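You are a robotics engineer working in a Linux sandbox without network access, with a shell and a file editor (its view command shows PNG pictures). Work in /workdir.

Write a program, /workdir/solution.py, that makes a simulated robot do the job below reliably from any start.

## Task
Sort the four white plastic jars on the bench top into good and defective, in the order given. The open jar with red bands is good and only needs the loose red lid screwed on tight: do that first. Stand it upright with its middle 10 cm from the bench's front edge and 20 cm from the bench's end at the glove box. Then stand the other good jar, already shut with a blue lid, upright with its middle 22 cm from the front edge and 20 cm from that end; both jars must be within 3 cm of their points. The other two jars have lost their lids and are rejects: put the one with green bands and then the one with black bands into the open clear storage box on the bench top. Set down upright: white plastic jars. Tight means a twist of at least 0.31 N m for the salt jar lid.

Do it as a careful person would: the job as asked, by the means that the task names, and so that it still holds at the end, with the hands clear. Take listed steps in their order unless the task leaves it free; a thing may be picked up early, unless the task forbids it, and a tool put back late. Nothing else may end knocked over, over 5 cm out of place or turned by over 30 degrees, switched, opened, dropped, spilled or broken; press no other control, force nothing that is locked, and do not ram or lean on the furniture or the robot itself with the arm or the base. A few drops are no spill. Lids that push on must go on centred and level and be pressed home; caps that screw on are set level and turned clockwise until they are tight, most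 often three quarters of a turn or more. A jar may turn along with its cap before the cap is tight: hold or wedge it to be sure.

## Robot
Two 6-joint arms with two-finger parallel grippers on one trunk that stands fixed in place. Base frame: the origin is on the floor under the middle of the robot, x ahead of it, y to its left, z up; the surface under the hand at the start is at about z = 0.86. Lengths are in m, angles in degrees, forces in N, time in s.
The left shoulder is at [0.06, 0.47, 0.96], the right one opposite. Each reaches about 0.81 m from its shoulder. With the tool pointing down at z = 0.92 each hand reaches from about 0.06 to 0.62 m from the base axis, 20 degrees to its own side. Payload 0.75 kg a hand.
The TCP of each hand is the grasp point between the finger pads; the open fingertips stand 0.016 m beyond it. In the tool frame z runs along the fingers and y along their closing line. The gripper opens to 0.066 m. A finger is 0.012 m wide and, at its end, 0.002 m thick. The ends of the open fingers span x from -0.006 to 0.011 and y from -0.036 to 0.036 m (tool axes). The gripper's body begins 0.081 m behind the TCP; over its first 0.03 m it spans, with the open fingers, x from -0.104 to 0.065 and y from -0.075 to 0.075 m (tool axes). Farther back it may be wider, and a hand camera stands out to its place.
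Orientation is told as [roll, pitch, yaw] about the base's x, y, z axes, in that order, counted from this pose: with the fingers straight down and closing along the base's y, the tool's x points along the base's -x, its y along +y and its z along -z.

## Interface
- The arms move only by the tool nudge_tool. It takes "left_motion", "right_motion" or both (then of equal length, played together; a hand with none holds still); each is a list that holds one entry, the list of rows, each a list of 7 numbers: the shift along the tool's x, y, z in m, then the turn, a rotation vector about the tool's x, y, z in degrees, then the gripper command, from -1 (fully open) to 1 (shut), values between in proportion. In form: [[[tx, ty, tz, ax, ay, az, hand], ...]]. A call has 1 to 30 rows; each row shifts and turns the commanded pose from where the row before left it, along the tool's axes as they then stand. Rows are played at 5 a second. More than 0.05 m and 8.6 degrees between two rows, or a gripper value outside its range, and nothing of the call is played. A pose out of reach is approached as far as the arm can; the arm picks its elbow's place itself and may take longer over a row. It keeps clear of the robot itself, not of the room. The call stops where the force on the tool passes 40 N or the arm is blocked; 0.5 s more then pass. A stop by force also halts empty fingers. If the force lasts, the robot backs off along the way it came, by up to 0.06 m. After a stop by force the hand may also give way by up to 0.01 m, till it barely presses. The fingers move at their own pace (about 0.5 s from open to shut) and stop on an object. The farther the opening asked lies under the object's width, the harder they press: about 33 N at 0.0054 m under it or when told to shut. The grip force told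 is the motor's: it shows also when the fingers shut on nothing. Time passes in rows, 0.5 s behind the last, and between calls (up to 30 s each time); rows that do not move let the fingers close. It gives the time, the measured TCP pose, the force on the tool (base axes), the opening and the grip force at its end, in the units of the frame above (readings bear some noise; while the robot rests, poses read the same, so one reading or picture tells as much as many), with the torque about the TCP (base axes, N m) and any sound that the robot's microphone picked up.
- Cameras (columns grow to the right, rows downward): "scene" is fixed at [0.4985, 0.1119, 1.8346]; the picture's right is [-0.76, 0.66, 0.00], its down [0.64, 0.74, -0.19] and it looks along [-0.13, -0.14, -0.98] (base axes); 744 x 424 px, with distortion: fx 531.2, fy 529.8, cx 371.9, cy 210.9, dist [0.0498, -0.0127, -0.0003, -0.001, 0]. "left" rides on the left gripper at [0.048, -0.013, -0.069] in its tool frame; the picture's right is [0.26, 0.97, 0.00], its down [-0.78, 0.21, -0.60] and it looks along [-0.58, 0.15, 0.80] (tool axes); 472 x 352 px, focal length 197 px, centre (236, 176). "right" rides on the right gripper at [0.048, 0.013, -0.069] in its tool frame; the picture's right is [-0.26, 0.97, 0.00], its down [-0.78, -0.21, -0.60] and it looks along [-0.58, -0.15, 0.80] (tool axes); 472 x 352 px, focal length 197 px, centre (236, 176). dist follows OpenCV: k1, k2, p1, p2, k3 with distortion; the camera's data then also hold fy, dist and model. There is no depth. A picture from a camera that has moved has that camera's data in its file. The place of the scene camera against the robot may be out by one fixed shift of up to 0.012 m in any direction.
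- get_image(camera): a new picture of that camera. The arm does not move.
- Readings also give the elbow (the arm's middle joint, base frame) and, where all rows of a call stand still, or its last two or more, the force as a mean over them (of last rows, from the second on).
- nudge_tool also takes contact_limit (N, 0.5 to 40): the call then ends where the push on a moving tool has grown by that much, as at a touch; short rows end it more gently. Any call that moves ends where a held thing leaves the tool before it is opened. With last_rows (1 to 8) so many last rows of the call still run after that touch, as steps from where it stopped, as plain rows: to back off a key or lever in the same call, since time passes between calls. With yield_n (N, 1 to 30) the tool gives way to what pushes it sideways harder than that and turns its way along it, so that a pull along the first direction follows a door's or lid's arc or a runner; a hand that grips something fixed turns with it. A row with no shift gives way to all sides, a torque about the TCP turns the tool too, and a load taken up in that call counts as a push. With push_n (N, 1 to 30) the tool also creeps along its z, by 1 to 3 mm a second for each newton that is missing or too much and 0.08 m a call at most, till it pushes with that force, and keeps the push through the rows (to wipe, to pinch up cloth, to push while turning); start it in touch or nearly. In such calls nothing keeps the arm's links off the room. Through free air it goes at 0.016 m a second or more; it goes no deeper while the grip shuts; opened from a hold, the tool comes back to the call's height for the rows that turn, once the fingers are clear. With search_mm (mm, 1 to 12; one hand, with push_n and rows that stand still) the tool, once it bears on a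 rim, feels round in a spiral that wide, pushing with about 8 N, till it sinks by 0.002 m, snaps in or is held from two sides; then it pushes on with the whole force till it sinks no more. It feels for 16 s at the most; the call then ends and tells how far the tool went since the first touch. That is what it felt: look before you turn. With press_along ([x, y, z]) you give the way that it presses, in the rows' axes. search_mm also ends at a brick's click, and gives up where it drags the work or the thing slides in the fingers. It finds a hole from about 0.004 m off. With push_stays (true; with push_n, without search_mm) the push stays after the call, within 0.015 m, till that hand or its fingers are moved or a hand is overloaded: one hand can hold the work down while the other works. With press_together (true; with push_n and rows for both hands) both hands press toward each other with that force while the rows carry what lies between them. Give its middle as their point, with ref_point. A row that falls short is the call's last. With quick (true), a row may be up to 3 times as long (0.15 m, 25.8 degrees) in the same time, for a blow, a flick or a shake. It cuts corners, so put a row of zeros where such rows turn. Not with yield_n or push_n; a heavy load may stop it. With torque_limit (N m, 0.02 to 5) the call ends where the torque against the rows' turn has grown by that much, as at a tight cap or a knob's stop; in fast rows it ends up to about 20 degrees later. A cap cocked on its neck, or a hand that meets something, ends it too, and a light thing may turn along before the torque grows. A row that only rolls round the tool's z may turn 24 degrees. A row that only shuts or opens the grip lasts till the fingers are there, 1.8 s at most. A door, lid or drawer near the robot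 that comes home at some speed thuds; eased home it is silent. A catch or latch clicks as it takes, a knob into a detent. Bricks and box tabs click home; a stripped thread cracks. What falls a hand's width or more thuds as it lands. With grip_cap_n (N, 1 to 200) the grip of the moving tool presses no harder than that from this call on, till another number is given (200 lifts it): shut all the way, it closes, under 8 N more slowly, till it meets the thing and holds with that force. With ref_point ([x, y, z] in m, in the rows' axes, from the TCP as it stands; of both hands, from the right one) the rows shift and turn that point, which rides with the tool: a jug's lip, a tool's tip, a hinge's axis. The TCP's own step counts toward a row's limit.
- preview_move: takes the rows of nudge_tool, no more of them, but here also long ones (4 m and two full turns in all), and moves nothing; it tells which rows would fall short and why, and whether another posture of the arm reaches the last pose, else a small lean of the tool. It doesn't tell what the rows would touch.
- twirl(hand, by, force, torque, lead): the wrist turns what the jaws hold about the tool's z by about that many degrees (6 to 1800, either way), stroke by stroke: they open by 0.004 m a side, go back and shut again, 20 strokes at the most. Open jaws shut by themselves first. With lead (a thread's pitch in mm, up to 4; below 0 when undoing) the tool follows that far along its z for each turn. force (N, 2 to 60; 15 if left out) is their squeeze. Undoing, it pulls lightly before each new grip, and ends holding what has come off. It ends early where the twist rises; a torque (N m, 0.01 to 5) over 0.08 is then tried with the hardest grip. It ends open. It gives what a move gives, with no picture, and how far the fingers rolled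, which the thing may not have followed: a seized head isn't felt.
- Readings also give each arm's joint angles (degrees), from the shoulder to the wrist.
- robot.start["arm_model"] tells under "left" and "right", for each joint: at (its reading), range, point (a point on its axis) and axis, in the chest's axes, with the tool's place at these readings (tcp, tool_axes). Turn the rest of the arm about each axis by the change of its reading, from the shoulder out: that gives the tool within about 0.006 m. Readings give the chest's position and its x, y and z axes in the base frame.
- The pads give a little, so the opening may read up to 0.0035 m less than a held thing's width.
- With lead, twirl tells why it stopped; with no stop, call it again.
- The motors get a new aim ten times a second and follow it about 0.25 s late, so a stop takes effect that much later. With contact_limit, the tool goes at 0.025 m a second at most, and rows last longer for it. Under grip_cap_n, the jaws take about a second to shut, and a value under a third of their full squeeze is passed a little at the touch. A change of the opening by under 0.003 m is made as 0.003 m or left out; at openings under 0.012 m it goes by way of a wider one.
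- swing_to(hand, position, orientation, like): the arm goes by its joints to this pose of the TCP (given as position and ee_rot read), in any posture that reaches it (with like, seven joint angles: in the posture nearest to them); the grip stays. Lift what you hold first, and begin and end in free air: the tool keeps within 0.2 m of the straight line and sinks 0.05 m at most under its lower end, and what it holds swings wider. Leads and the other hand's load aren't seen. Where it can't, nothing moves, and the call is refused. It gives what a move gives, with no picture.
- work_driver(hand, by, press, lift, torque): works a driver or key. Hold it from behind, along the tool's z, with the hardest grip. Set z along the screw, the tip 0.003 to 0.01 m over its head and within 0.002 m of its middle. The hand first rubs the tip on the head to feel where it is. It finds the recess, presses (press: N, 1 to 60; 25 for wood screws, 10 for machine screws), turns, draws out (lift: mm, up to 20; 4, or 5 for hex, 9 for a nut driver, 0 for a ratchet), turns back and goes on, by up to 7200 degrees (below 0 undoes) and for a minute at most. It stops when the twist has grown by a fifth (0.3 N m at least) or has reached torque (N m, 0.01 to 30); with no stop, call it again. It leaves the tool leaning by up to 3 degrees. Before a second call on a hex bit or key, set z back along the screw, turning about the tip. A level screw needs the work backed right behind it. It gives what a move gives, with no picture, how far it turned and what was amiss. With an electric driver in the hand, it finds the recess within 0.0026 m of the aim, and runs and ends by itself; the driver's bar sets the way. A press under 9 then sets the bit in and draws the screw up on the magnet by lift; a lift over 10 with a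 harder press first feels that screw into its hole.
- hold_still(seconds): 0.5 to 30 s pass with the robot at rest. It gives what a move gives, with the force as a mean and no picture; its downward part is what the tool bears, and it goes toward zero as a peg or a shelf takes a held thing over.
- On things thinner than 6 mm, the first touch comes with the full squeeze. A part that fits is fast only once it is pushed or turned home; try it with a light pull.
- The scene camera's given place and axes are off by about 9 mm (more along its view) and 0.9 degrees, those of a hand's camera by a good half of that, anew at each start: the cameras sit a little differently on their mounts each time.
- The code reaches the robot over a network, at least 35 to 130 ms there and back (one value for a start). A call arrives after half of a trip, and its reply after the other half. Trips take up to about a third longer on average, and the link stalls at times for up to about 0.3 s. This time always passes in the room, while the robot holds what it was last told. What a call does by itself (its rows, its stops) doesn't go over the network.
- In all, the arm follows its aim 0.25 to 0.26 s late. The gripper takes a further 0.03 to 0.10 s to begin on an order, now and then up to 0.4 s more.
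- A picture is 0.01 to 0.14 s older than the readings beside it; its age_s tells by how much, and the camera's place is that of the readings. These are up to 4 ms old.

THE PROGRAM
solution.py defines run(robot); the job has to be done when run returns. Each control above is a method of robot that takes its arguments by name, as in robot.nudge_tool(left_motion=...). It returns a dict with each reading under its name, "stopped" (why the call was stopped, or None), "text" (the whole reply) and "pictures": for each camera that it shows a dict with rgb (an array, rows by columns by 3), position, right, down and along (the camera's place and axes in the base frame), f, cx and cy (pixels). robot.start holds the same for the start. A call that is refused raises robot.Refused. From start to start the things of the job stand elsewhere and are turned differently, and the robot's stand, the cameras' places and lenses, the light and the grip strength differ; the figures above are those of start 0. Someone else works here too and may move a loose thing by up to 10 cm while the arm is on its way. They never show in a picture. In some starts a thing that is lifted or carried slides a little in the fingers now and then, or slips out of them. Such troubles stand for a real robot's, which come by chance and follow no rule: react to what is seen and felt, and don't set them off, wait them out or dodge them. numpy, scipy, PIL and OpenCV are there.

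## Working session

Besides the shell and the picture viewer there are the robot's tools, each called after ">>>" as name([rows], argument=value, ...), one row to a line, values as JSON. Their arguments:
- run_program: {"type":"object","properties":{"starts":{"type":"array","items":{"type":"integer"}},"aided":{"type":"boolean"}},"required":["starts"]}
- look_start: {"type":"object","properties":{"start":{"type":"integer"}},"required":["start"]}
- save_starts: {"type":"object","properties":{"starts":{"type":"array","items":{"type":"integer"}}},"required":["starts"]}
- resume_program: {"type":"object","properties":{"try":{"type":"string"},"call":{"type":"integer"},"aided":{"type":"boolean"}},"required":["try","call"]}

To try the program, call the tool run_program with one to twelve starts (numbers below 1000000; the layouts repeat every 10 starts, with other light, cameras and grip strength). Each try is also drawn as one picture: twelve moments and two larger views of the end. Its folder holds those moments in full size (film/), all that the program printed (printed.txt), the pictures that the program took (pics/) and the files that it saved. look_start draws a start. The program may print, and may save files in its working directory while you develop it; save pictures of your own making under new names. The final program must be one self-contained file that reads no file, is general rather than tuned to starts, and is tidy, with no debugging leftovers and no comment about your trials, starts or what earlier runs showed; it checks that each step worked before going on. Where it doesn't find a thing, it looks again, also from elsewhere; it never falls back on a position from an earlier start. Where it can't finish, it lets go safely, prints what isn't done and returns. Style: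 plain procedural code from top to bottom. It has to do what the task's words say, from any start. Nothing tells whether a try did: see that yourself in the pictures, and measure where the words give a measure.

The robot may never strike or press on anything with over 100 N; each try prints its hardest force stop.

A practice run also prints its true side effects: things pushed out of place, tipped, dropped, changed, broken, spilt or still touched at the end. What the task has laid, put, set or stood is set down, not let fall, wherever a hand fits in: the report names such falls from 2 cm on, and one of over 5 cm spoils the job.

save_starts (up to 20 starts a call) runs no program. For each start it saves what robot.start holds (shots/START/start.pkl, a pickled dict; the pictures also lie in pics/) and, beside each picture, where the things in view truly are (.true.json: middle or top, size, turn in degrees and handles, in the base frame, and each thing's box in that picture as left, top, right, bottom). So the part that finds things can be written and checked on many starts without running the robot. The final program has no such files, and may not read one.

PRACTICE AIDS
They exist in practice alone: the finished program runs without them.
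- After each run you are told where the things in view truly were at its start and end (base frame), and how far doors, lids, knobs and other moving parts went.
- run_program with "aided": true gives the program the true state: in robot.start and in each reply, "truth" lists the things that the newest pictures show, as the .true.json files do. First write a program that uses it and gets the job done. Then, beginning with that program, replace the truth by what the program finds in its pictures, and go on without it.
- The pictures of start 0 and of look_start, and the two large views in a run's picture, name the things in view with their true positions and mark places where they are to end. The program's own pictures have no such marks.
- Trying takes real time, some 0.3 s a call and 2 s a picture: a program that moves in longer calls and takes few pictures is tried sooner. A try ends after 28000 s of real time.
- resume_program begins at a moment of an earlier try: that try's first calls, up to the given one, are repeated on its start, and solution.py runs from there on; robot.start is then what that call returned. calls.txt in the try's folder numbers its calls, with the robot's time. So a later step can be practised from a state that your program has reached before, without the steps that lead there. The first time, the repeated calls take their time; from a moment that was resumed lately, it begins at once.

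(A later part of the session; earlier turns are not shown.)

```bash
cd /workdir && cat src/d_clear.py src/e_state.py src/f_move.py
```

```text
# ---------------------------------------------------------------- clearance

# The hand as spheres (x, y, z, radius) in tool axes; a finger's y is counted from its gripping face.
FINGER_SPHERES = np.array([(3, 1, 11, 5), (2, 4, -2, 8), (7, 9, -19, 10), (-7, 9, -19, 10), (15, 15, -39, 13),
                           (-15, 15, -39, 13), (14, 17, -61, 14), (-14, 17, -61, 14)]) / 1000
BODY_SPHERES = np.array([(x, y, -91, 17) for x in (-10, 10) for y in (-63, -42, -21, 0, 21, 42, 63)]
                        + [(x, y, z, 17) for x, z in ((-88, -110), (-80, -126), (-66, -120)) for y in (-9, 9)]
                        + [(-45, 0, -124, 16), (34, 0, -90, 11), (0, 0, -122, 31), (0, 0, -160, 34), (0, 0, -200, 38)]) / 1000
FOREARM_SPHERES = [(0.17, 0.037), (0.33, 0.035), (0.5, 0.028), (0.67, 0.028), (0.83, 0.034), (1.0, 0.045)]
UPPER_ARM_SPHERES = [(0.25, 0.05), (0.5, 0.05), (0.75, 0.05), (1.0, 0.07)]
# What is built onto the bench, as low and high corners counted from the bench's corner at the glove box.
FURNITURE = [((0.07, 0.015, 0), (1, 1, 1.2)),               # glove box
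             ((0.42, -0.30, 0), (1, 0.02, 0.6)),            # airlock and its panel
             ((0.383, -0.265, 0.145), (0.43, -0.02, 0.185)),  # valve handles
             ((0.331, -0.37, 0.23), (0.49, -0.35, 0.25)),   # handle of the door clamp
             ((0.425, -0.365, 0.08), (1, -0.29, 0.45)),     # airlock door
             ((0.53, -0.40, 0.1), (1, -0.30, 0.4)),         # its handle
             ((0.40, -1.03, 0), (1, -0.79, 0.09)),          # balance
             ((0.49, -1.03, 0), (1, -0.79, 0.4)),           # its draught shield
             ((0.51, -0.79, 0), (0.65, -0.64, 0.1))]        # vial rack


def arm_spheres(world, hand, q, opening):
    """Centres and radii of spheres that cover an arm, the fingers first, for an array of joint vectors."""
    tcp, axes, wrist, elbow = true_tool(world, hand, q)
    finger = FINGER_SPHERES + [0, opening / 2, 0, 0]
    lens = world["mount"][hand][0] + arm_errors(world, hand)[12:15]
    spheres = np.r_[finger, finger * [1, -1, 1, 1], BODY_SPHERES, [np.r_[lens + [0.002, 0, -0.011], 0.015]]]
    centres = [tcp[..., None, :] + spheres[:, :3] @ np.swapaxes(axes, -1, -2)]
    radii = [spheres[:, 3]]
    for start, end, chain in ((wrist, elbow, FOREARM_SPHERES), (elbow, world["shoulder"][hand], UPPER_ARM_SPHERES)):
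        shares, sizes = np.array(chain).T
        centres.append(start[..., None, :] + shares[:, None] * (end - start)[..., None, :])
        radii.append(sizes)
    return np.concatenate(centres, axis=-2), np.concatenate(radii)


def blocks(world, skip):
    """The furniture and the box's walls as (origin, axes, low corner, high corner)."""
    found = []
    if world["corner"] is not None:
        origin, axes = np.r_[world["corner"][:2], BENCH_Z], turn(2, world["corner"][2])
        found += [(origin, axes, np.array(low), np.array(high)) for low, high in FURNITURE]
    if "box" in world["slot"] and "box" not in skip:
        origin, axes = pose_in(world, world["slot"]["box"])
        x, y, z = BOX
        for side in (1, -1):
            for low in ((x - 0.006, -y, 0), (-x, y - 0.006, 0)):
                ends = np.array([low, BOX]) * [side, side, 1]
                found.append((origin, axes, ends.min(axis=0), ends.max(axis=0)))
    return found


def room_gaps(world, centres, radii, skip):
    """Each sphere's distance from the furniture and from the things that are not to be skipped."""
    gaps = np.full(centres.shape[:-1], 1.0)
    for origin, axes, low, high in blocks(world, skip):
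        local = (centres - origin) @ axes
        gaps = np.minimum(gaps, length(np.maximum(np.maximum(low - local, local - high), 0)))
    for name in things(world):
        if name != "box" and name not in skip:
            offset = centres - place_of(world, name)
            for radius, top in [(0.0255, 0.016)] if name == "lid" else [(0.03, 0.068), (0.0255, 0.096)]:
                gaps = np.minimum(gaps, np.hypot(np.maximum(length(offset[..., :2]) - radius, 0), np.maximum(offset[..., 2] - top, 0)))
    return gaps - radii


def other_hand(hand):
    return HANDS[1 - HANDS.index(hand)]


def clearance(world, hand, q, skip=(), other=None):
    """The arm's least distance from anything, for an array of joint vectors; -1 where the joints can't be so.
    The other arm is taken as it stands, at the joints given as other, or left out if other is False."""
    q = np.asarray(q)
    limits = world["limits"][hand]
    valid = ((q > limits[:, 0] + 4 * DEG) & (q < limits[:, 1] - 4 * DEG)).all(axis=-1) & (q[..., 2] > 20 * DEG)
    centres, radii = arm_spheres(world, hand, q[valid], FULL_OPENING)
    gaps = room_gaps(world, centres, radii, skip)
    above = centres[..., :-1, 2] - radii[:-1] - BENCH_Z + 0.008
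    above[..., :2 * len(FINGER_SPHERES)] += 0.015
    own = length(centres[..., :-10, :2] - world["shoulder"][hand][:2]) - radii[:-10] - 0.08
    least = np.min([gaps.min(axis=-1), above.min(axis=-1), own.min(axis=-1)], axis=0)
    if other is not False:
        idle = other_hand(hand)
        others, sizes = arm_spheres(world, idle, world["q"][idle] if other is None else other, world["opening"][idle])
        between = (centres ** 2).sum(axis=-1)[..., None] + (others ** 2).sum(axis=-1) - 2 * centres @ others.T
        least = np.minimum(least, (np.sqrt(np.maximum(between, 0)) - radii[:, None] - sizes).min(axis=(-1, -2)))
    result = np.full(q.shape[:-1], -1.0)
    result[valid] = least
    return result


# ---------------------------------------------------------------- readings and pictures

def note_readings(world, reply):
    for hand in HANDS:
        axes = Rotation.from_euler("xyz", reply[hand + "_ee_rot"], degrees=True).as_matrix() @ FINGERS_DOWN
        guess = np.array(reply[hand + "_joint angles"])[REAL_JOINTS] * DEG * SENSE[hand]
        world["q"][hand] = joints_near(np.array(reply[hand + "_position"]) - world["shoulder"][hand], axes, guess)
        world["opening"][hand] = reply[hand + "_opening"]
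    world["reply"] = reply


def new_world(robot):
    """All that the program knows, as it stands at the start."""
    start = robot.start
    world = {"robot": robot, "x": np.zeros(0), "prior": np.zeros(0), "spread": np.zeros(0), "slot": {}, "seen": [],
             "shoulder": {}, "limits": {}, "mount": {}, "q": {}, "opening": {}, "lids": {"blue": LID_SHUT},
             "corner": None, "held": None, "screwed": 0.0, "fingers seen": [], "order": {}, "aim": {}, "lean": {}, "trim": {}, "grip": {hand: -1.0 for hand in HANDS}}
    for camera, picture in start["pictures"].items():
        axes = Rotation.from_matrix(np.c_[picture["right"], picture["down"], picture["along"]]).as_matrix()
        world["mount"][camera] = np.array(picture["position"], float), axes
    add_unknowns(world, "scene", np.zeros(6), [0.01] * 3 + [0.012] * 3)
    add_unknowns(world, "fingers", np.zeros(6), [1e-5] * 6)
    for hand in HANDS:
        model = start["arm_model"][hand]
        world["shoulder"][hand] = np.array(start["chest position"]) + model["point"][1]
        world["limits"][hand] = np.array(model["range"])[REAL_JOINTS] * DEG
        add_unknowns(world, hand, np.zeros(18), np.r_[np.array([1.2, 0.7, 0.7, 3.5, 2.5, 2.5]) * DEG, 0.007, 0.007, 0.004,
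                                                     np.array([0.5, 0.5, 0.01]) * DEG, [0.0045] * 3, [0.4 * DEG] * 3])
    note_readings(world, start)
    for hand in HANDS:
        tcp, axes = tool_now(world, hand)
        place, camera_axes = world["mount"][hand]
        world["mount"][hand] = (place - tcp) @ axes, axes.T @ camera_axes
        start_afresh(world, hand)
    return world


def call(world, control, **arguments):
    reply = getattr(world["robot"], control)(**arguments)
    note_readings(world, reply)
    return reply


def look(world, camera):
    view = make_view(world, camera, world["robot"].get_image(camera=camera)["pictures"][camera])
    if world["held"]:
        see_held(world, view)
    return view


# ---------------------------------------------------------------- moving the arms

def softness(q):
    """How far the soft joints sag from their order, and how far friction holds them back when they move."""
    reach = length(forward(q)[2][:2])
    return (np.array([0, 3.0 * reach, 0.4, 0, 0.15, 0]) * DEG,
            np.array([0.15, 0.5 + 1.2 * reach, 0.45, 0.22, 0.2, 0.18]) * DEG)


def start_afresh(world, hand):
    """Takes the arm's order to be the one that holds it where it is."""
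    q = world["q"][hand]
    world["aim"][hand], world["order"][hand] = q.copy(), q - softness(q)[0]
    world["lean"][hand], world["trim"][hand] = np.zeros(6), np.zeros(6)


def send(world, hand, orders, **options):
    """Plays joint orders as rows. Returns why the robot stopped, or None."""
    rows = []
    for order in orders:
        poses = forward(np.array([world["order"][hand], order]))
        parts = int(max(length(poses[0][1] - poses[0][0]) / 0.045, length(to_vector(poses[1][0].T @ poses[1][1])) / (8 * DEG))) + 1
        tcps, frames = forward(np.linspace(world["order"][hand], order, parts + 1))[:2]
        for k in range(parts):
            row = np.r_[(tcps[k + 1] - tcps[k]) @ frames[k], to_vector(frames[k].T @ frames[k + 1]) / DEG, world["grip"][hand]]
            rows.append(row.tolist())
        world["order"][hand] = order
    for first in range(0, len(rows), 30):
        stopped = call(world, "nudge_tool", **{hand + "_motion": [rows[first:first + 30]]}, **options)["stopped"]
        if stopped:
            start_afresh(world, hand)
            return stopped
    return None


def follow(world, hand, path, **options):
    """Moves through the joint vectors of the path, making up for sag and friction."""
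    orders = []
    for q in path:
        world["lean"][hand] = np.clip(world["lean"][hand] + (q - world["aim"][hand]) / (0.12 * DEG), -1, 1)
        world["aim"][hand] = q
        sag, friction = softness(q)
        orders.append(q - sag + world["lean"][hand] * friction + world["trim"][hand])
    return send(world, hand, orders, **options)


def settle(world, hand, within=0.001, tries=8):
    """Corrects joint by joint until the tool rests where it was aimed. Returns how far off it still is."""
    goal = world["aim"][hand]
    for attempt in range(tries + 1):
        tcps, frames = forward(np.array([goal, world["q"][hand]]))[:2]
        miss = length((tcps[1] - tcps[0]) * [1, 1, 0.6])
        if attempt == tries or (miss < within and length(to_vector(frames[0].T @ frames[1])) < within * 10):
            return miss
        error = goal - world["q"][hand]
        error *= np.abs(error) * [0.5, 0.3, 0.4, 0.2, 0.2, 0.06] > within * 0.35
        sag, friction = softness(goal)
        lean = np.where(error != 0, np.sign(error), world["lean"][hand])
        world["trim"][hand] += error - 0.25 * (lean - world["lean"][hand]) * friction
        world["lean"][hand] = lean
        if send(world, hand, [goal - sag + lean * friction + world["trim"][hand]] * 2):
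            return 1.0


def line(world, hand, tcp, axes, step=0.015):
    """The joint vectors along the straight way from where the hand is aimed to the pose."""
    start, frame = true_tool(world, hand, world["aim"][hand])[:2]
    swing = to_vector(axes @ frame.T)
    shares = np.linspace(0, 1, int(max(length(tcp - start) / step, length(swing) / (step * 4))) + 2)[1:, None]
    return true_joints(world, hand, start + shares * (tcp - start), from_vector(shares * swing) @ frame, np.sign(world["aim"][hand][4]))


def slide(world, hand, tcp, axes, step=0.015, **options):
    """Moves the tool straight to the pose. Returns why the robot stopped, or None."""
    path = line(world, hand, tcp, axes, step)
    if not np.isfinite(path).all() or np.abs(np.diff(np.r_[[world["aim"][hand]], path], axis=0)).max() > 30 * DEG:
        return "the way is out of reach"
    return follow(world, hand, path, **options)


def set_grip(world, hand, opening, **options):
    world["grip"][hand] = float(np.clip(1 - 2 * opening / FULL_OPENING, -1, 1))
    return send(world, hand, [world["order"][hand]] * 3, **options)


def joint_line(start, end):
    return np.linspace(start, end, int(np.abs(end - start).max() / (2.5 * DEG)) + 2)


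def free_way(world, hand, goal):
    """Joint vectors to go through, straight from one to the next, that keep the empty hand clear of everything."""
    start = world["q"][hand]
    ends = clearance(world, hand, [start, goal])
    random = np.random.default_rng(0)

    def clear(a, b):
        path = joint_line(a, b)
        tcps = true_tool(world, hand, path)[0]
        near = [np.minimum(0.035, min(gap, 0.02) - 0.003 + 0.15 * length(tcps - true_tool(world, hand, end)[0]))
                for gap, end in zip(ends, (start, goal))]
        return (clearance(world, hand, path) >= np.minimum(*near)).all()

    if clear(start, goal):
        return [goal]
    trees = [[(start, [])], [(goal, [])]]
    for attempt in range(500):
        grow, rest = trees[attempt % 2], trees[1 - attempt % 2]
        base, way = grow[random.integers(len(grow))] if attempt > 60 else grow[0]
        node = base + random.random() * 0.7 * (rest[0][0] - base) + np.array([0, -10, -4, 0, 0, 0]) * DEG
        node = node + random.normal(size=6) * np.array([8, 10, 12, 12, 15, 20]) * DEG * (0.7 + attempt / 200)
        if clearance(world, hand, [node])[0] < 0.015 or not clear(base, node):
            continue
        grow.append((node, way + [node]))
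        for meeting, tail in sorted(rest, key=lambda entry: length(entry[0] - node))[:3]:
            if clear(node, meeting):
                vias = way + [node] + tail[::-1]
                return (vias if attempt % 2 == 0 else vias[::-1]) + [goal]
    raise Trouble(f"no free way for the {hand} hand")


def travel(world, hand, goal):
    """Brings the empty hand to the joint vector by a free way."""
    for via in free_way(world, hand, goal):
        start = world["q"][hand]
        for q in np.linspace(start, via, int((np.abs(via - start) * [1, 1, 1, 0.5, 0.7, 0.4]).max() / (35 * DEG)) + 2)[1:]:
            order = q - softness(q)[0]
            tcp, axes = forward(order)[:2]
            angles = Rotation.from_matrix(axes @ FINGERS_DOWN).as_euler("xyz", degrees=True)
            try:
                stopped = call(world, "swing_to", hand=hand, position=(tcp + world["shoulder"][hand]).tolist(), orientation=angles.tolist(),
                               like=np.insert(order * SENSE[hand] / DEG, 2, 0).tolist())["stopped"]
            except world["robot"].Refused as refusal:
                stopped = str(refusal)
            start_afresh(world, hand)
            if stopped:
                raise Trouble(f"the {hand} hand was stopped on its way: {stopped}")
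            world["aim"][hand], world["order"][hand] = q, order
            world["lean"][hand] = np.clip((q - start) / (2 * DEG), -1, 1)


def home(hand):
    """The joint vector with the hand beside its shoulder, out of the other's way and out of the scene camera's view."""
    return np.array([65 * SENSE[hand][0], -18, 100, 0, 98, 0]) * DEG


def park(world, hand):
    if np.abs(world["q"][hand] - home(hand)).max() > 5 * DEG:
        travel(world, hand, home(hand))
```

```bash
cd /workdir && cat src/g_survey.py src/h_plan.py
```

```text
# ---------------------------------------------------------------- the survey

def viewpoints(world, hand, target, again):
    """Joint vectors high over the bench's front from which the hand's camera sees the target,
    and the left one the bench's end. When looking again they face other ways."""
    side = np.sign(world["shoulder"][hand][1])
    for reach, waist, height, tilt, aside in ((0.38, 58, 0.29, 0, 15), (0.45, 48, 0.21, -5, -20),
                                              (0.50, 68, 0.22, 18, 20), (0.35, 40, 0.25, 12, -5)):
        tcp = np.r_[world["shoulder"][hand][:2] + reach * turn(2, -side * waist * DEG)[:2, 0], BENCH_Z + height]
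        heading = np.arctan2(target[1] - tcp[1], target[0] + 0.05 - tcp[0]) + side * (-20 - aside if again else aside) * DEG
        choices = true_joints(world, hand, tcp, aim((tilt + np.arange(0, 30, 5)) * DEG, heading), 1)
        yield from choices[clearance(world, hand, choices) > 0.04][:1]
    if hand == "left":
        for place, heading in (((0.24, 0.28, 0.3), 40), ((0.30, 0.36, 0.27), 15))[:1 + again]:
            yield true_joints(world, hand, np.array(place) + BENCH_Z * UP, aim(0, heading * DEG), 1)


def discover(world, views, name, least, near=None):
    """Searches the views for the thing, and notes its place if it stands out with at least that score."""
    place, score = search(world, views, name, near)
    if score > least:
        note_place(world, name, place, 0.005 if len(views) > 2 else 0.015)
    return score > least


def survey(world, names, again=False):
    """Looks over the bench with all three cameras for the named things and the bench's corner."""
    for hand in HANDS:
        park(world, hand)
    for name in names:
        world["slot"].pop(name, None)
    bright = [name for name in ("lid", "blue", "salt", "green") if name in names]
    views = [look(world, "scene")]
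    for name in bright:
        discover(world, views, name, 0.72)
    take_in(world, views[0], things(world))
    middle = np.mean([place_of(world, name) for name in things(world)] or [(0.45, 0, 0)], axis=0)
    sightings = []
    for hand in HANDS:
        for q in viewpoints(world, hand, middle, again):
            travel(world, hand, q)
            views.append(look(world, hand))
            if hand not in world["fingers seen"] and take_in(world, dict(views[-1], frame=np.eye(3)), ["fingers"])["fingers"] > 0.5:
                world["fingers seen"].append(hand)
                hide_robot(world, views[-1])
            for name in bright if len(things(world)) < 2 else ():
                if name not in things(world):
                    discover(world, views[-1:], name, 0.8)
            sightings.append(take_in(world, views[-1], things(world)))
        park(world, hand)
    if world["corner"] is None:
        corner, score = find_corner(world, views)
        world["corner"] = corner if score > 0.3 else None
    for name in names:
        if sum(shares.get(name, 0) > 0.6 for shares in sightings) < 2:
            world["slot"].pop(name, None)
            if discover(world, views, name, 0.4):
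                if sum(take_in(world, view, [name]).get(name, 0) > 0.6 for view in views[::-1]) < 2:
                    del world["slot"][name]
    missing = [name for name in names if name not in things(world)]
    if (missing or world["corner"] is None) and not again:
        survey(world, missing, True)


def see_held(world, view):
    """Measures how the held thing sits in the fingers, if the view is that hand's, and marks the pixels that it covers."""
    held = world["held"]
    if view["camera"] == held["hand"]:
        before = world["slot"]["held"]
        add_unknowns(world, "held", world["x"][before], [0.003, 0.0007, 0.004, 1.5 * DEG, 5 * DEG, 1e-5])
        held["seen"] = take_in(world, dict(view, frame=held["frame"]), [held["name"]]).get(held["name"], 0)
        if held["seen"] < 0.65:
            world["slot"]["held"] = before
    foot, axes = held_pose(world)
    corners = np.concatenate([points for points, _ in solids(world, held["name"], 24)])
    pixels = project(view, camera_pose(world, view), foot + 1.05 * corners @ axes.T)[0]
    cv2.fillConvexPoly(view["hidden"], cv2.convexHull(np.clip(pixels, -2000, 2000).astype(np.int32)), 1)


def inspect(world, camera, wanted=None):
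    """Takes a picture, brings the estimate up to date and follows things that have been moved.
    The wanted thing is measured afresh; returns whether it was seen."""
    views = [look(world, camera)]
    if wanted:
        note_place(world, wanted, spot_of(world, wanted), 0.003)
    shares = take_in(world, views[0], things(world))
    for name in things(world):
        if shares.get(name, name != wanted) <= 0.5:
            if camera != "scene" and len(views) == 1:
                views.append(look(world, "scene"))
            old = spot_of(world, name)
            if discover(world, views, name, max(0.6, suitability(world, views, name, old[None])[0] + 0.2), old):
                shares[name] = [take_in(world, view, [name]) for view in views][0].get(name, 0)
    return shares.get(wanted, 0) > 0.5


# ---------------------------------------------------------------- planning grips and ways

GRIP_POINT = np.array([0.003, 0.0, 0.006])
LID_GRIP, BODY_GRIP, NECK_GRIP = 0.0135, 0.054, 0.087
HOVER = 0.07
TILTS, BENDS, HEADINGS = np.array([0, 15, 30, 45, 60, 72]) * DEG, np.array([1, -1]), np.arange(-180, 180, 10) * DEG


def grip_height(world, name):
    """Jars are taken by the neck or the lid, but by the body while the lid lies loose on them."""
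    return LID_GRIP if name == "lid" else BODY_GRIP if world["lids"].get(name) == LID_LOOSE else NECK_GRIP


def grip_joints(world, hand, point, tilt, heading, bend, back=0.0):
    """The joint vectors that have the point between the fingers, or that far ahead of them."""
    axes = aim(tilt, heading)
    return true_joints(world, hand, point - axes @ (GRIP_POINT + back * UP), axes, bend)


def strain(world, hand, q, skip, other=None, least=0.012):
    """A cost for coming close to things, to a straight elbow or to a straight wrist; infinite where it is too close."""
    gap = clearance(world, hand, q, skip, home(other_hand(hand)) if other is None else other)
    wrist = np.abs(q[..., 4])
    cost = np.maximum(0.03 - gap, 0) * 60 + np.maximum(45 * DEG - q[..., 2], 0) * 2 + np.maximum(40 * DEG - wrist, 0) * 2
    return np.where((gap > least) & (wrist > 15 * DEG), cost + 0.1 * np.abs(q[..., 3]) + 0.05 * np.abs(q[..., 5]), np.inf)


def grip_costs(world, hand, name, foot):
    """The cost of gripping the thing at this place, for each tilt, bend of the wrist and heading."""
    tilt, bend, heading = np.meshgrid(TILTS, BENDS, HEADINGS, indexing="ij")
    point = foot + grip_height(world, name) * UP
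    q = np.array([grip_joints(world, hand, point + lift * UP, tilt, heading, bend, back)
                  for lift, back in ((0, 0), (0, HOVER / 2), (0, HOVER), (0.125 if in_box(world, foot) else 0.03, 0))])
    skip = (name, "salt") if foot[2] > BENCH_Z + 0.05 else (name,)
    return strain(world, hand, q, skip).max(axis=0) + (1.5 if name == "lid" else 0.4) * tilt


def route(world, name, start, end):
    """Points for the foot of a carried thing: low over the bare bench, higher where flat things may lie,
    and round jars where that is shorter than over them. Also the share of the way at each point."""
    span = length((end - start)[:2])
    shares = np.linspace(0, 1, int(span / 0.012) + 2)
    aside = np.cross(UP, end - start) / (span + 1e-6)
    routes = []
    for swerve in (0, 0.03, -0.03, 0.06, -0.06, 0.1, -0.1, 0.14, -0.14):
        points = start + shares[:, None] * (end - start) + np.sin(np.pi * shares)[:, None] * swerve * aside
        points[:, 2] = BENCH_Z
        depth = from_corner(world, points)[:, 0]
        blocked = (room_gaps(world, points + 0.008 * UP, 0.03, (name,)) < 0.012) | in_box(world, points)
        lift = np.where(blocked, BOX[2] + 0.02, np.where(depth > 0.24, 0.045, 0.022))
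        points[:, 2] += (lift - 2 * length(points[:, None] - points)).max(axis=1)
        steps = length(np.diff(points[:, :2], axis=0))
        routes.append((steps @ (1 + 20 * lift[1:] + 10 * (depth[1:] < 0.035)), points))
    points = min(routes, key=lambda entry: entry[0])[1]
    rise, fall = (np.linspace(a, b, int(length(b - a) / 0.012) + 2) for a, b in ((start, points[0]), (points[-1], end)))
    return np.r_[rise[:-1], points, fall[1:]], np.r_[np.zeros(len(rise) - 1), shares, np.ones(len(fall) - 1)]


def plan_carry(world, hand, name, start, pick_costs, targets):
    """The cheapest way to carry the thing from the start to one of the targets, or None."""
    plans = []
    swings = wrap(HEADINGS - HEADINGS[:, None])
    for target in targets if np.isfinite(pick_costs).any() else ():
        costs = pick_costs[..., None] + grip_costs(world, hand, name, target)[..., None, :] + 0.2 * np.abs(swings)
        feet, shares = route(world, name, start, target)
        for index in np.argsort(costs, axis=None)[:min(200, np.isfinite(costs).sum())]:
            t, b, first, last = grip = np.unravel_index(index, costs.shape)
            if plans and costs[grip] > min(plan["cost"] for plan in plans):
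                break
            headings = HEADINGS[first] + shares * swings[first, last]
            path = grip_joints(world, hand, feet + grip_height(world, name) * UP, TILTS[t], headings, BENDS[b])
            worst = strain(world, hand, path[shares < 1], (name,)).max()
            if np.isfinite(worst) and np.abs(np.diff(path, axis=0)).max() < 25 * DEG:
                plans.append({"cost": costs[grip] + worst, "hand": hand, "pick": (t, b, first), "put": (t, b, last),
                              "target": target, "path": path[:np.argmax(shares == 1) + 1]})
                if len(plans) % 3 == 0:
                    break
    return min(plans, key=lambda plan: plan["cost"], default=None)


def plan_move(world, name, start, targets):
    plans = [plan_carry(world, hand, name, start, grip_costs(world, hand, name, start), targets) for hand in HANDS]
    return min(filter(None, plans), key=lambda plan: plan["cost"], default=None)


def free_spots(world, name, near, room=0.045):
    """Places on the bare front of the bench with that much room around the thing, the nearest to near first."""
    offsets = np.stack(np.meshgrid(np.arange(0.06, 0.23, 0.02), np.arange(-0.8, -0.1, 0.02)), axis=-1).reshape(-1, 2)
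    spots = np.c_[to_base(world, offsets), np.full(len(offsets), BENCH_Z)]
    spots = spots[(room_gaps(world, spots + 0.008 * UP, 0.03, (name,)) > room) & ~in_box(world, spots)]
    return spots[np.argsort(length(spots[:, :2] - near[:2]))]


def plan_next_move(world, name, targets):
    """A move to one of the targets, or else to a free spot from which a second move gets there."""
    if not targets:
        raise Trouble(f"there is no room for {TITLES[name]} where it is to go")
    start = place_of(world, name)
    best = plan_move(world, name, start, targets)
    if best is not None and best["cost"] < 3.5:
        return best
    choices = [(best["cost"], best)] if best else []
    for spot in free_spots(world, name, (start + np.mean(targets, axis=0) + [0.6, 0, 0]) / 4)[:90:6]:
        first = plan_move(world, name, start, [spot])
        second = first and plan_move(world, name, spot, targets)
        if second:
            choices.append((max(first["cost"], second["cost"]) + 1, dict(first, halfway=True)))
            if len(choices) > 3:
                break
    if not choices:
        raise Trouble(f"no way to move {TITLES[name]}")
    return min(choices, key=lambda choice: choice[0])[1]


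def targets_for(world, name, goal):
    """Where the thing's foot may go. The goal is "mouth" for the salt jar's, "box", or a place on the bench."""
    if not isinstance(goal, str):
        return [goal] if room_gaps(world, goal + 0.008 * UP, 0.03, (name,)) > 0.004 else []
    if goal == "mouth":
        return [place_of(world, "salt") + LID_LOOSE * UP]
    origin, axes = pose_in(world, world["slot"]["box"])
    others = [place_of(world, other) for other in JARS if other != name and other in things(world) and in_box(world, place_of(world, other))]
    spots = [origin + axes @ (x, y, BOX_FLOOR) for y in (-0.075, -0.045, 0.045, 0.075) + (-0.015, 0.015) * bool(others) for x in (-0.015, 0, 0.015)]
    return [spot for spot in spots if all(length(spot - other) > 0.08 for other in others)]
```

```bash
cd /workdir && cat src/i_handle.py src/j_cap.py src/k_job.py dbg.py mont.py off.py
```

```text
# ---------------------------------------------------------------- picking up and putting down

def move_to(world, hand, tcp, axes, within, step=0.012):
    stopped = slide(world, hand, tcp, axes, step)
    if stopped:
        raise Trouble(f"the {hand} hand was stopped: {stopped}")
    settle(world, hand, within)


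def reach_for(world, hand, name, offset, tilt, heading, bend, stages=(HOVER, 0.04, 0.0)):
    """Brings the open fingers round the point at that offset from the thing's foot, looking at the thing before each stage."""
    planned, axes = place_of(world, name), aim(tilt, heading)
    travel(world, hand, grip_joints(world, hand, planned + offset, tilt, heading, bend, stages[0]))
    for back in stages[1:]:
        if not inspect(world, hand, name):
            raise Lost(name)
        if length(place_of(world, name) - planned) > 0.012:
            raise Trouble(f"{TITLES[name]} has been moved")
        move_to(world, hand, place_of(world, name) + offset - axes @ (GRIP_POINT + back * UP), axes, 0.0012)


def back_off(world, hand):
    """Opens the hand and draws it back along its fingers, as far as the arm allows."""
    set_grip(world, hand, FULL_OPENING)
    tcp, axes = tool_now(world, hand)
    for back in (HOVER, 0.05, 0.03):
        if np.isfinite(line(world, hand, tcp - back * axes[:, 2], axes)).all():
            slide(world, hand, tcp - back * axes[:, 2] + 0.003 * UP, axes)
            return


def pick_up(world, name, hand, grip):
    tilt, bend, heading = TILTS[grip[0]], BENDS[grip[1]], HEADINGS[grip[2]]
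    park(world, other_hand(hand))
    reach_for(world, hand, name, grip_height(world, name) * UP, tilt, heading, bend)
    set_grip(world, hand, 0)
    if not 0.038 < world["opening"][hand] < 0.063:
        raise Trouble(f"the fingers did not close on {TITLES[name]}")
    tcp, axes = tool_now(world, hand)
    frame = aim(tilt, 0) @ aim(tilt, heading).T @ axes
    foot = frame @ axes.T @ (place_of(world, name) - tcp)
    add_unknowns(world, "held", [foot[0], 0, foot[2], 0, 0, 0], [1e-3] * 6)
    del world["slot"][name]
    world["held"] = {"name": name, "hand": hand, "frame": frame, "grip": grip}
    hold_at(world, held_pose(world)[0] + 0.022 * UP, 0.003)


def held_pose(world):
    """The foot and the axes of the held thing."""
    tcp, axes = tool_now(world, world["held"]["hand"])
    foot, lean = pose_in(world, world["slot"]["held"])
    level = axes @ world["held"]["frame"].T
    return tcp + level @ foot, level @ lean


def hold_at(world, target, within):
    """Moves the held thing straight to where it is upright with its foot at the target."""
    foot, lean = pose_in(world, world["slot"]["held"])
    level = turn(2, HEADINGS[world["held"]["grip"][2]]) @ lean.T
    move_to(world, world["held"]["hand"], target - level @ foot, level @ world["held"]["frame"], within)


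def carry(world, goal):
    """Carries the held thing to over its goal, and on if the goal has been moved meanwhile. Returns the target for its foot."""
    name, hand = world["held"]["name"], world["held"]["hand"]
    for leg in range(4):
        inspect(world, "scene")
        wanted = "salt" if leg and isinstance(goal, str) and goal == "mouth" else None
        if not inspect(world, hand, wanted) and wanted:
            raise Lost(wanted)
        foot, targets = held_pose(world)[0], targets_for(world, name, goal)
        below = [target for target in targets if length((target - foot)[:2]) < 0.014]
        if leg and below:
            return min(below, key=lambda target: length(target - foot))
        costs = np.full((len(TILTS), len(BENDS), len(HEADINGS)), np.inf)
        costs[world["held"]["grip"]] = 0
        plan = plan_carry(world, hand, name, foot, costs, targets)
        if plan is None:
            break
        stopped = follow(world, hand, plan["path"][1:])
        if stopped:
            raise Trouble(f"the {hand} hand was stopped: {stopped}")
        world["held"]["grip"] = plan["put"]
        hold_at(world, np.r_[plan["target"][:2], held_pose(world)[0][2]], 0.004)
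    raise Trouble(f"no way to carry {TITLES[name]}")


def put_down(world, goal):
    """Sets the held thing down at its goal, lets go, and looks whether it stands there."""
    name, hand = world["held"]["name"], world["held"]["hand"]
    target = carry(world, goal)
    capping = target[2] > BENCH_Z + 0.05
    hold_at(world, target + 0.014 * UP, 0.001 if capping else 0.002)
    if not capping:
        inspect(world, hand)
    hold_at(world, target - 0.001 * UP, 0.003)
    foot = held_pose(world)[0]
    if foot[2] > target[2] + 0.004:
        raise Trouble(f"{TITLES[name]} does not go all the way down")
    world["held"] = None
    if capping:
        name, world["lids"]["salt"] = "salt", LID_LOOSE
    note_place(world, name, foot)
    back_off(world, hand)
    if not inspect(world, hand, name):
        raise Lost(name)


def bring(world, name, goal):
    """Takes the thing to its goal, by way of a free spot if no hand reaches both places."""
    for _ in range(3):
        plan = plan_next_move(world, name, targets_for(world, name, goal))
        pick_up(world, name, plan["hand"], plan["pick"])
        put_down(world, plan["target"] if "halfway" in plan else goal)
        if "halfway" not in plan:
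            return
    raise Trouble(f"no way to move {TITLES[name]}")


# ---------------------------------------------------------------- screwing the lid on

STROKE = 90
PITCH = 0.004
ROLLS = np.arange(-170, 171, 10) * DEG


def plan_tightening(world, site):
    """The cheapest way for one hand to hold the jar at the site from the side while the other turns its lid from above, or None."""
    plans = []
    tilt, bend, heading = (grid.ravel() for grid in np.meshgrid(np.array([76, 78]) * DEG, BENDS, HEADINGS))
    for holder in HANDS:
        capper = other_hand(holder)
        above = np.array([true_joints(world, capper, site + (LID_LOOSE + LID_GRIP + GRIP_POINT[2] + lift) * UP, aim(0, 0), 1) for lift in (0, 0.05)])
        rolled = np.repeat(above[:, None], len(ROLLS), axis=1)
        rolled[..., 5] = ROLLS
        if not np.isfinite(strain(world, capper, rolled, ("salt", "lid"))).any(axis=1).all():
            continue
        holds = np.array([grip_joints(world, holder, site + BODY_GRIP * UP, tilt, heading, bend, back) for back in (0, HOVER / 2, HOVER)])
        costs = strain(world, holder, holds, ("salt", "lid")).max(axis=0)
        for k in np.argsort(costs)[:min(8, np.isfinite(costs).sum())]:
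            turning = strain(world, capper, rolled, ("salt", "lid"), holds[0, k], 0.008).max(axis=0)
            windows = np.lib.stride_tricks.sliding_window_view(turning, STROKE // 10 + 1).max(axis=1)
            if np.isfinite(windows).any():
                plans.append({"cost": costs[k] + windows.min(), "holder": holder, "hold": (tilt[k], heading[k], bend[k]),
                              "heading": above[0, 5] - ROLLS[windows.argmin()]})
    return min(plans, key=lambda plan: plan["cost"], default=None)


def make_room(world):
    """Returns a plan for tightening the lid, after moving the jar if both hands can't work on it where it stands."""
    place = place_of(world, "salt")
    plan = plan_tightening(world, place)
    if plan is None:
        sites = [(plan_tightening(world, site), site) for site in free_spots(world, "salt", place)[:200]]
        sites = [(plan["cost"] + 4 * length(site - place), site) for plan, site in sites if plan]
        if sites:
            bring(world, "salt", min(sites, key=lambda entry: entry[0])[1])
            plan = plan_tightening(world, place_of(world, "salt"))
    if plan is None:
        raise Trouble("both hands can't get at the jar with red bands")
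    return plan


def play(world, hand, rows, **options):
    """Plays rows that are given as (push along the fingers, roll in degrees, gripper command)."""
    motion = [[0, 0, push, 0, 0, roll, grip] for push, roll, grip in rows]
    return call(world, "nudge_tool", **{hand + "_motion": [motion]}, **options)


def screw(world, hand):
    """Turns the lid clockwise, stroke by stroke, until the wrist has felt it tight several times. Returns whether it has."""
    first, felt = world["q"][hand][5], 0
    for _ in range(9):
        play(world, hand, [(0, 0, 1)] * 3 + [(0.0015, 0, 1)])
        if not 0.044 < world["opening"][hand] < 0.055:
            raise Trouble("the fingers did not close on the red lid")
        snug = play(world, hand, [(PITCH * 3 / 360, 3, 1)] * (STROKE // 3), torque_limit=0.2)["stopped"]
        while snug and felt < 6 and world["q"][hand][5] - first < (STROKE + 6) * DEG:
            twist = play(world, hand, [(0, 1.5, 1)])[hand + "_ft_torque"][2]
            felt += (twist > 0.4) + 2 * (twist > 0.55)
        rolled = (world["q"][hand][5] - first) / DEG
        world["screwed"] += rolled
        if felt >= 6:
            return True
        play(world, hand, [(-0.0015, 0, -1), (0, 0, -1), (0, 0, -1)] + [(0, -rolled / 5, -1)] * 5)
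    return False


def tighten(world, plan):
    """One hand holds the jar by its body while the other screws the lid tight."""
    holder, capper = plan["holder"], other_hand(plan["holder"])
    park(world, capper)
    reach_for(world, holder, "salt", BODY_GRIP * UP, *plan["hold"], stages=(HOVER, 0.045, 0.015, 0))
    set_grip(world, holder, 0)
    if not 0.054 < world["opening"][holder] < 0.063:
        raise Trouble("the fingers did not close on the jar with red bands")
    on_axis = aim(0, plan["heading"]) @ [0.002, 0, 0]
    reach_for(world, capper, "salt", (LID_LOOSE + LID_GRIP) * UP + on_axis, 0, plan["heading"], 1, stages=(0.05, 0.03, 0))
    tight = screw(world, capper)
    start_afresh(world, capper)
    if not tight or world["screwed"] < 150:
        raise Trouble("the red lid is cocked" if tight else "the red lid does not take")
    world["lids"]["salt"] = LID_SHUT
    back_off(world, capper)
    park(world, capper)
    back_off(world, holder)
    if not inspect(world, holder, "salt"):
        raise Lost("salt")


# ---------------------------------------------------------------- the job

def cap(world):
    if "salt" not in world["lids"]:
        make_room(world)
        bring(world, "lid", "mouth")
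    if world["lids"]["salt"] == LID_LOOSE:
        tighten(world, make_room(world))


def stand(world, name, from_front):
    goal = np.r_[to_base(world, (from_front, -0.20)), BENCH_Z]
    if length(place_of(world, name) - goal) > 0.012:
        bring(world, name, goal)
    if length(place_of(world, name) - goal) > 0.012:
        raise Trouble(f"{TITLES[name]} is off its point")


def reject(world, name):
    if not in_box(world, place_of(world, name)):
        bring(world, name, "box")
    if not in_box(world, place_of(world, name)):
        raise Trouble(f"{TITLES[name]} is not in the box")


def missing(world):
    return [name for name in JARS + ("box",) + ("lid",) * ("salt" not in world["lids"]) if name not in things(world)]


def find_everything(world):
    """Looks for all that has no known place. Until it is tight, the red lid may be on its jar or off it."""
    if missing(world) or world["corner"] is None:
        survey(world, missing(world))
    if {"salt", "lid"} & set(missing(world)) and world["lids"].get("salt") != LID_SHUT:
        if world["lids"].pop("salt", None) is None:
            world["lids"]["salt"] = LID_LOOSE
        for name in ("salt", "lid"):
            world["slot"].pop(name, None)
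        survey(world, missing(world))
    if world["corner"] is None:
        raise Trouble("the bench's corner is not to be seen")
    if missing(world):
        raise Lost(missing(world)[0])


def free_hands(world):
    """Sets down what is held, opens both hands and parks them, the higher hand first."""
    held = world["held"]
    if held and world["opening"][held["hand"]] > 0.03:
        for spot in free_spots(world, held["name"], held_pose(world)[0], 0.03)[:60:10]:
            try:
                put_down(world, spot)
            except Trouble:
                pass
            if not world["held"] or world["opening"][held["hand"]] < 0.03:
                break
        else:
            tcp, axes = tool_now(world, held["hand"])
            slide(world, held["hand"], tcp + (BENCH_Z - held_pose(world)[0][2]) * UP, axes, contact_limit=15)
    world["held"] = None
    for hand in sorted(HANDS, key=lambda hand: -tool_now(world, hand)[0][2]):
        if world["grip"][hand] > -1 or tool_now(world, hand)[0][2] < BENCH_Z + 0.13:
            back_off(world, hand)
        try:
            park(world, hand)
        except Trouble as trouble:
            print(f"Could not park: {trouble}.")


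def persist(world, step, *arguments):
    """Tries a step up to five times, with free hands and a fresh look after each failure. Returns whether it worked."""
    for _ in range(5):
        try:
            find_everything(world)
            step(world, *arguments)
            return True
        except Lost as lost:
            print(f"Lost sight of {TITLES[lost.args[0]]}.")
            free_hands(world)
            world["slot"].pop(lost.args[0], None)
        except (Trouble, world["robot"].Refused) as trouble:
            print(f"Trouble: {trouble}.")
            free_hands(world)
            inspect(world, "scene")
    return False


def run(robot):
    world = new_world(robot)
    steps = [("screwing the red lid on tight", cap),
             ("standing the jar with red bands on its point", stand, "salt", 0.10),
             ("standing the jar with the blue lid on its point", stand, "blue", 0.22),
             ("putting the jar with green bands into the box", reject, "green"),
             ("putting the jar with black bands into the box", reject, "black")]
    for _ in range(2):
        for number, (_, step, *arguments) in enumerate(steps):
            if not persist(world, step, *arguments):
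                print("Not done: " + "; ".join(entry[0] for entry in steps[number:]) + ".")
                return
        free_hands(world)
        inspect(world, "scene")
    print("Done.")

# ---- dev only
import pickle,time
np.set_printoptions(precision=1,suppress=True,linewidth=200,floatmode='fixed',sign=' ')
NAMES={'salt jar':'salt','salt jar lid':'lid','alumina jar':'blue','zirconia jar':'green','carbon black jar':'black','top storage box':'box'}
LOG=open('dbg.txt','w'); TRUTH={}; SHOTS=[]
def say(*a): print(*a,file=LOG,flush=True)
def look(world,camera):
    r=world['robot'].get_image(camera=camera); p=r['pictures'][camera]
    for t in r.get('truth') or []:
        if t['name'] in NAMES: TRUTH[NAMES[t['name']]]=t
    view=make_view(world,camera,p); view['rgb']=p['rgb']
    if world['held']:
        see_held(world,view)
        if camera==world['held']['hand']: say('   held',world['held']['name'],'%.2f'%world['held']['seen'],world['x'][world['slot']['held']]*([1e3]*3+[1/DEG]*3),'open %.1f'%(world['opening'][camera]*1e3))
    return view
_take_in=take_in
def take_in(world,view,names):
    rgb=view.pop('rgb'); sh=_take_in(world,view,names); view['rgb']=rgb
    if world['corner'] is not None and names!=['fingers'] and (len(names)>1 or 'frame' in view or world['reply']['clock']>45):
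        im=cv2.resize(rgb[:,:,::-1],None,fx=1.5,fy=1.5,interpolation=cv2.INTER_CUBIC)
        for e in measure(view,outlines(world,view,names),2):
            for p,g in zip(e['pixels'],e['good']): cv2.circle(im,tuple(((p+.5)*1.5-.5).round().astype(int).tolist()),1,(0,255,0) if g else (255,0,255),-1)
        SHOTS.append(1); cv2.imwrite('v%03d.jpg'%len(SHOTS),im); say('  v%03d'%len(SHOTS),'%.1fs'%world['reply']['clock'],view['camera'],'held' if 'frame' in view else '',{k:round(float(x),2) for k,x in sh.items()})
    return sh
_settle=settle
def settle(world,hand,within=0.001,tries=8):
    def err(): return (true_tool(world,hand,world['q'][hand])[0]-true_tool(world,hand,world['aim'][hand])[0])*1e3
    e0=err(); t0=world['reply']['clock']; m=_settle(world,hand,within,tries); say('  settle',hand,e0,'->',err(),'%.1fs'%(world['reply']['clock']-t0),(world['q'][hand]-world['aim'][hand])/DEG); return m
def state(world,tag):
    r=world['reply']; out=[tag,'%.1fs'%r['clock'],r.get('stopped')]
    for h in HANDS:
        if np.abs(world['q'][h]-home(h)).max()>6*DEG: out+=[h[0],tool_now(world,h)[0]*1e3,'q6 %.0f'%(world['q'][h][5]/DEG),'F',np.array(r[h+'_force']),'T',np.array(r[h+'_ft_torque'])*100,'o %.1f g %.0f'%(r[h+'_opening']*1e3,r[h+'_grasp_force'])]
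    say(*out)
def truth(world,*names):
    r=world['robot'].get_image(camera='scene')
    for t in r.get('truth') or []:
        if t['name'] in NAMES: TRUTH[NAMES[t['name']]]=t
    say('    TRUE',[(n,TRUTH[n]['centre'],TRUTH[n]['yaw'],TRUTH[n]['tilt']) for n in names if n in TRUTH])
def dump(world,name):
    w=dict(world); w.pop('robot'); w['reply']={a:b for a,b in w['reply'].items() if a not in('truth','pictures')}; pickle.dump(w,open(name,'wb'))

def traced(f):
    def g(world,*a,**k):
        say('>',f.__name__,'%.1fs'%world['reply']['clock'],[x*1e3 if isinstance(x,np.ndarray) else x for x in a if not isinstance(x,(dict,list))] if f.__name__!='pick_up' else (a[0],a[1],round(TILTS[a[2][0]]/DEG),BENDS[a[2][1]],round(HEADINGS[a[2][2]]/DEG)))
        try: return f(world,*a,**k)
        except Exception as e: state(world,'!! '+f.__name__+' '+repr(e)); raise
    return g
for n in 'pick_up put_down tighten survey free_hands back_off'.split(): globals()[n]=traced(globals()[n])
_discover=discover
def discover(world,views,name,least,near=None):
    r=_discover(world,views,name,least,near)
    if near is not None: say('   discover',name,r,'least %.2f'%least,near[:2]*1e3,place_of(world,name)[:2]*1e3)
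    return r
_play=play
def play(world,hand,rows,**k):
    r=_play(world,hand,rows,**k); say('    play',len(rows),'q6 %.0f z %.1f Tz %.2f open %.1f'%(world['q'][hand][5]/DEG,tool_now(world,hand)[0][2]*1e3,r[hand+'_ft_torque'][2],r[hand+'_opening']*1e3),(r['stopped'] or '')[:60]); return r
_call=call
def call(world,control,**k):
    r=_call(world,control,**k)
    if r['stopped'] and 'torque grew' not in r['stopped']: state(world,'STOP '+control)
    for l in r['text'].split('\n'):
        if 'sound' in l or 'heard' in l: say('   SOUND',l)
    return r
_run=run
def run(robot):
    global new_world
    keep=[]; _nw=new_world
    def new_world(r): keep.append(_nw(r)); return keep[0]
    try: _run(robot)
    finally: say('END',{n:place_of(keep[0],n)*1e3 for n in things(keep[0])},'screwed %.0f'%keep[0]['screwed']); dump(keep[0],'end.pkl')
import sys,cv2,numpy as np,glob
d=sys.argv[1] if '/' in sys.argv[1] else glob.glob('runs/%s*'%sys.argv[1])[0]
ims=[cv2.imread(f'{d}/v{int(k):03d}.jpg') for k in sys.argv[2:]]
n=3 if len(ims)>4 else 2 if len(ims)>1 else 1; W,H=(531,396) if n==3 else (708,528)
ims=[cv2.resize(i[::-1,::-1],(W,H),interpolation=cv2.INTER_AREA) for i in ims]
for i,k in zip(ims,sys.argv[2:]): cv2.putText(i,k,(5,20),0,.7,(0,255,255),2)
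ims+=[ims[0]*0]*(-len(ims)%n)
cv2.imwrite('tmp/a.png',np.vstack([np.hstack(ims[i:i+n]) for i in range(0,len(ims),n)]))
import pickle,json,sys,time,types,glob
src=''.join(open(f).read() for f in sorted(glob.glob('src/[a-y]_*.py')))
exec(compile(src,'lib','exec'))
np.set_printoptions(precision=1,suppress=True,linewidth=200,floatmode='fixed',sign=' ')
NAMES={'salt jar':'salt','salt jar lid':'lid','alumina jar':'blue','zirconia jar':'green','carbon black jar':'black','top storage box':'box'}
CORNER={0:(.28,.45),1:(.23,.55),2:(.28,.45),3:(.28,.5),4:(.23,.45),5:(.23,.45),6:(.38,.45),7:(.23,.55),8:(.23,.55),9:(.23,.55)}
def truth_of(L): return {NAMES[t['name']]:np.array(t['centre'][:2]+[t['yaw']*DEG]) for t in L if t['name'] in NAMES}
def layout(s): return truth_of(json.load(open(f'shots/{s%10}/pics/000_scene.true.json'))['things'])
def overlay(world,view,rgb,names=None,k=2):
    im=cv2.resize(rgb[:,:,::-1],None,fx=k,fy=k,interpolation=cv2.INTER_CUBIC)
    for e in measure(view,outlines(world,view,names or things(world)),2):
        for p,g in zip(e['pixels'],e['good']): cv2.circle(im,tuple(((p+.5)*k-.5).round().astype(int).tolist()),1,(0,255,0) if g else (255,0,255),-1)
    return im
```

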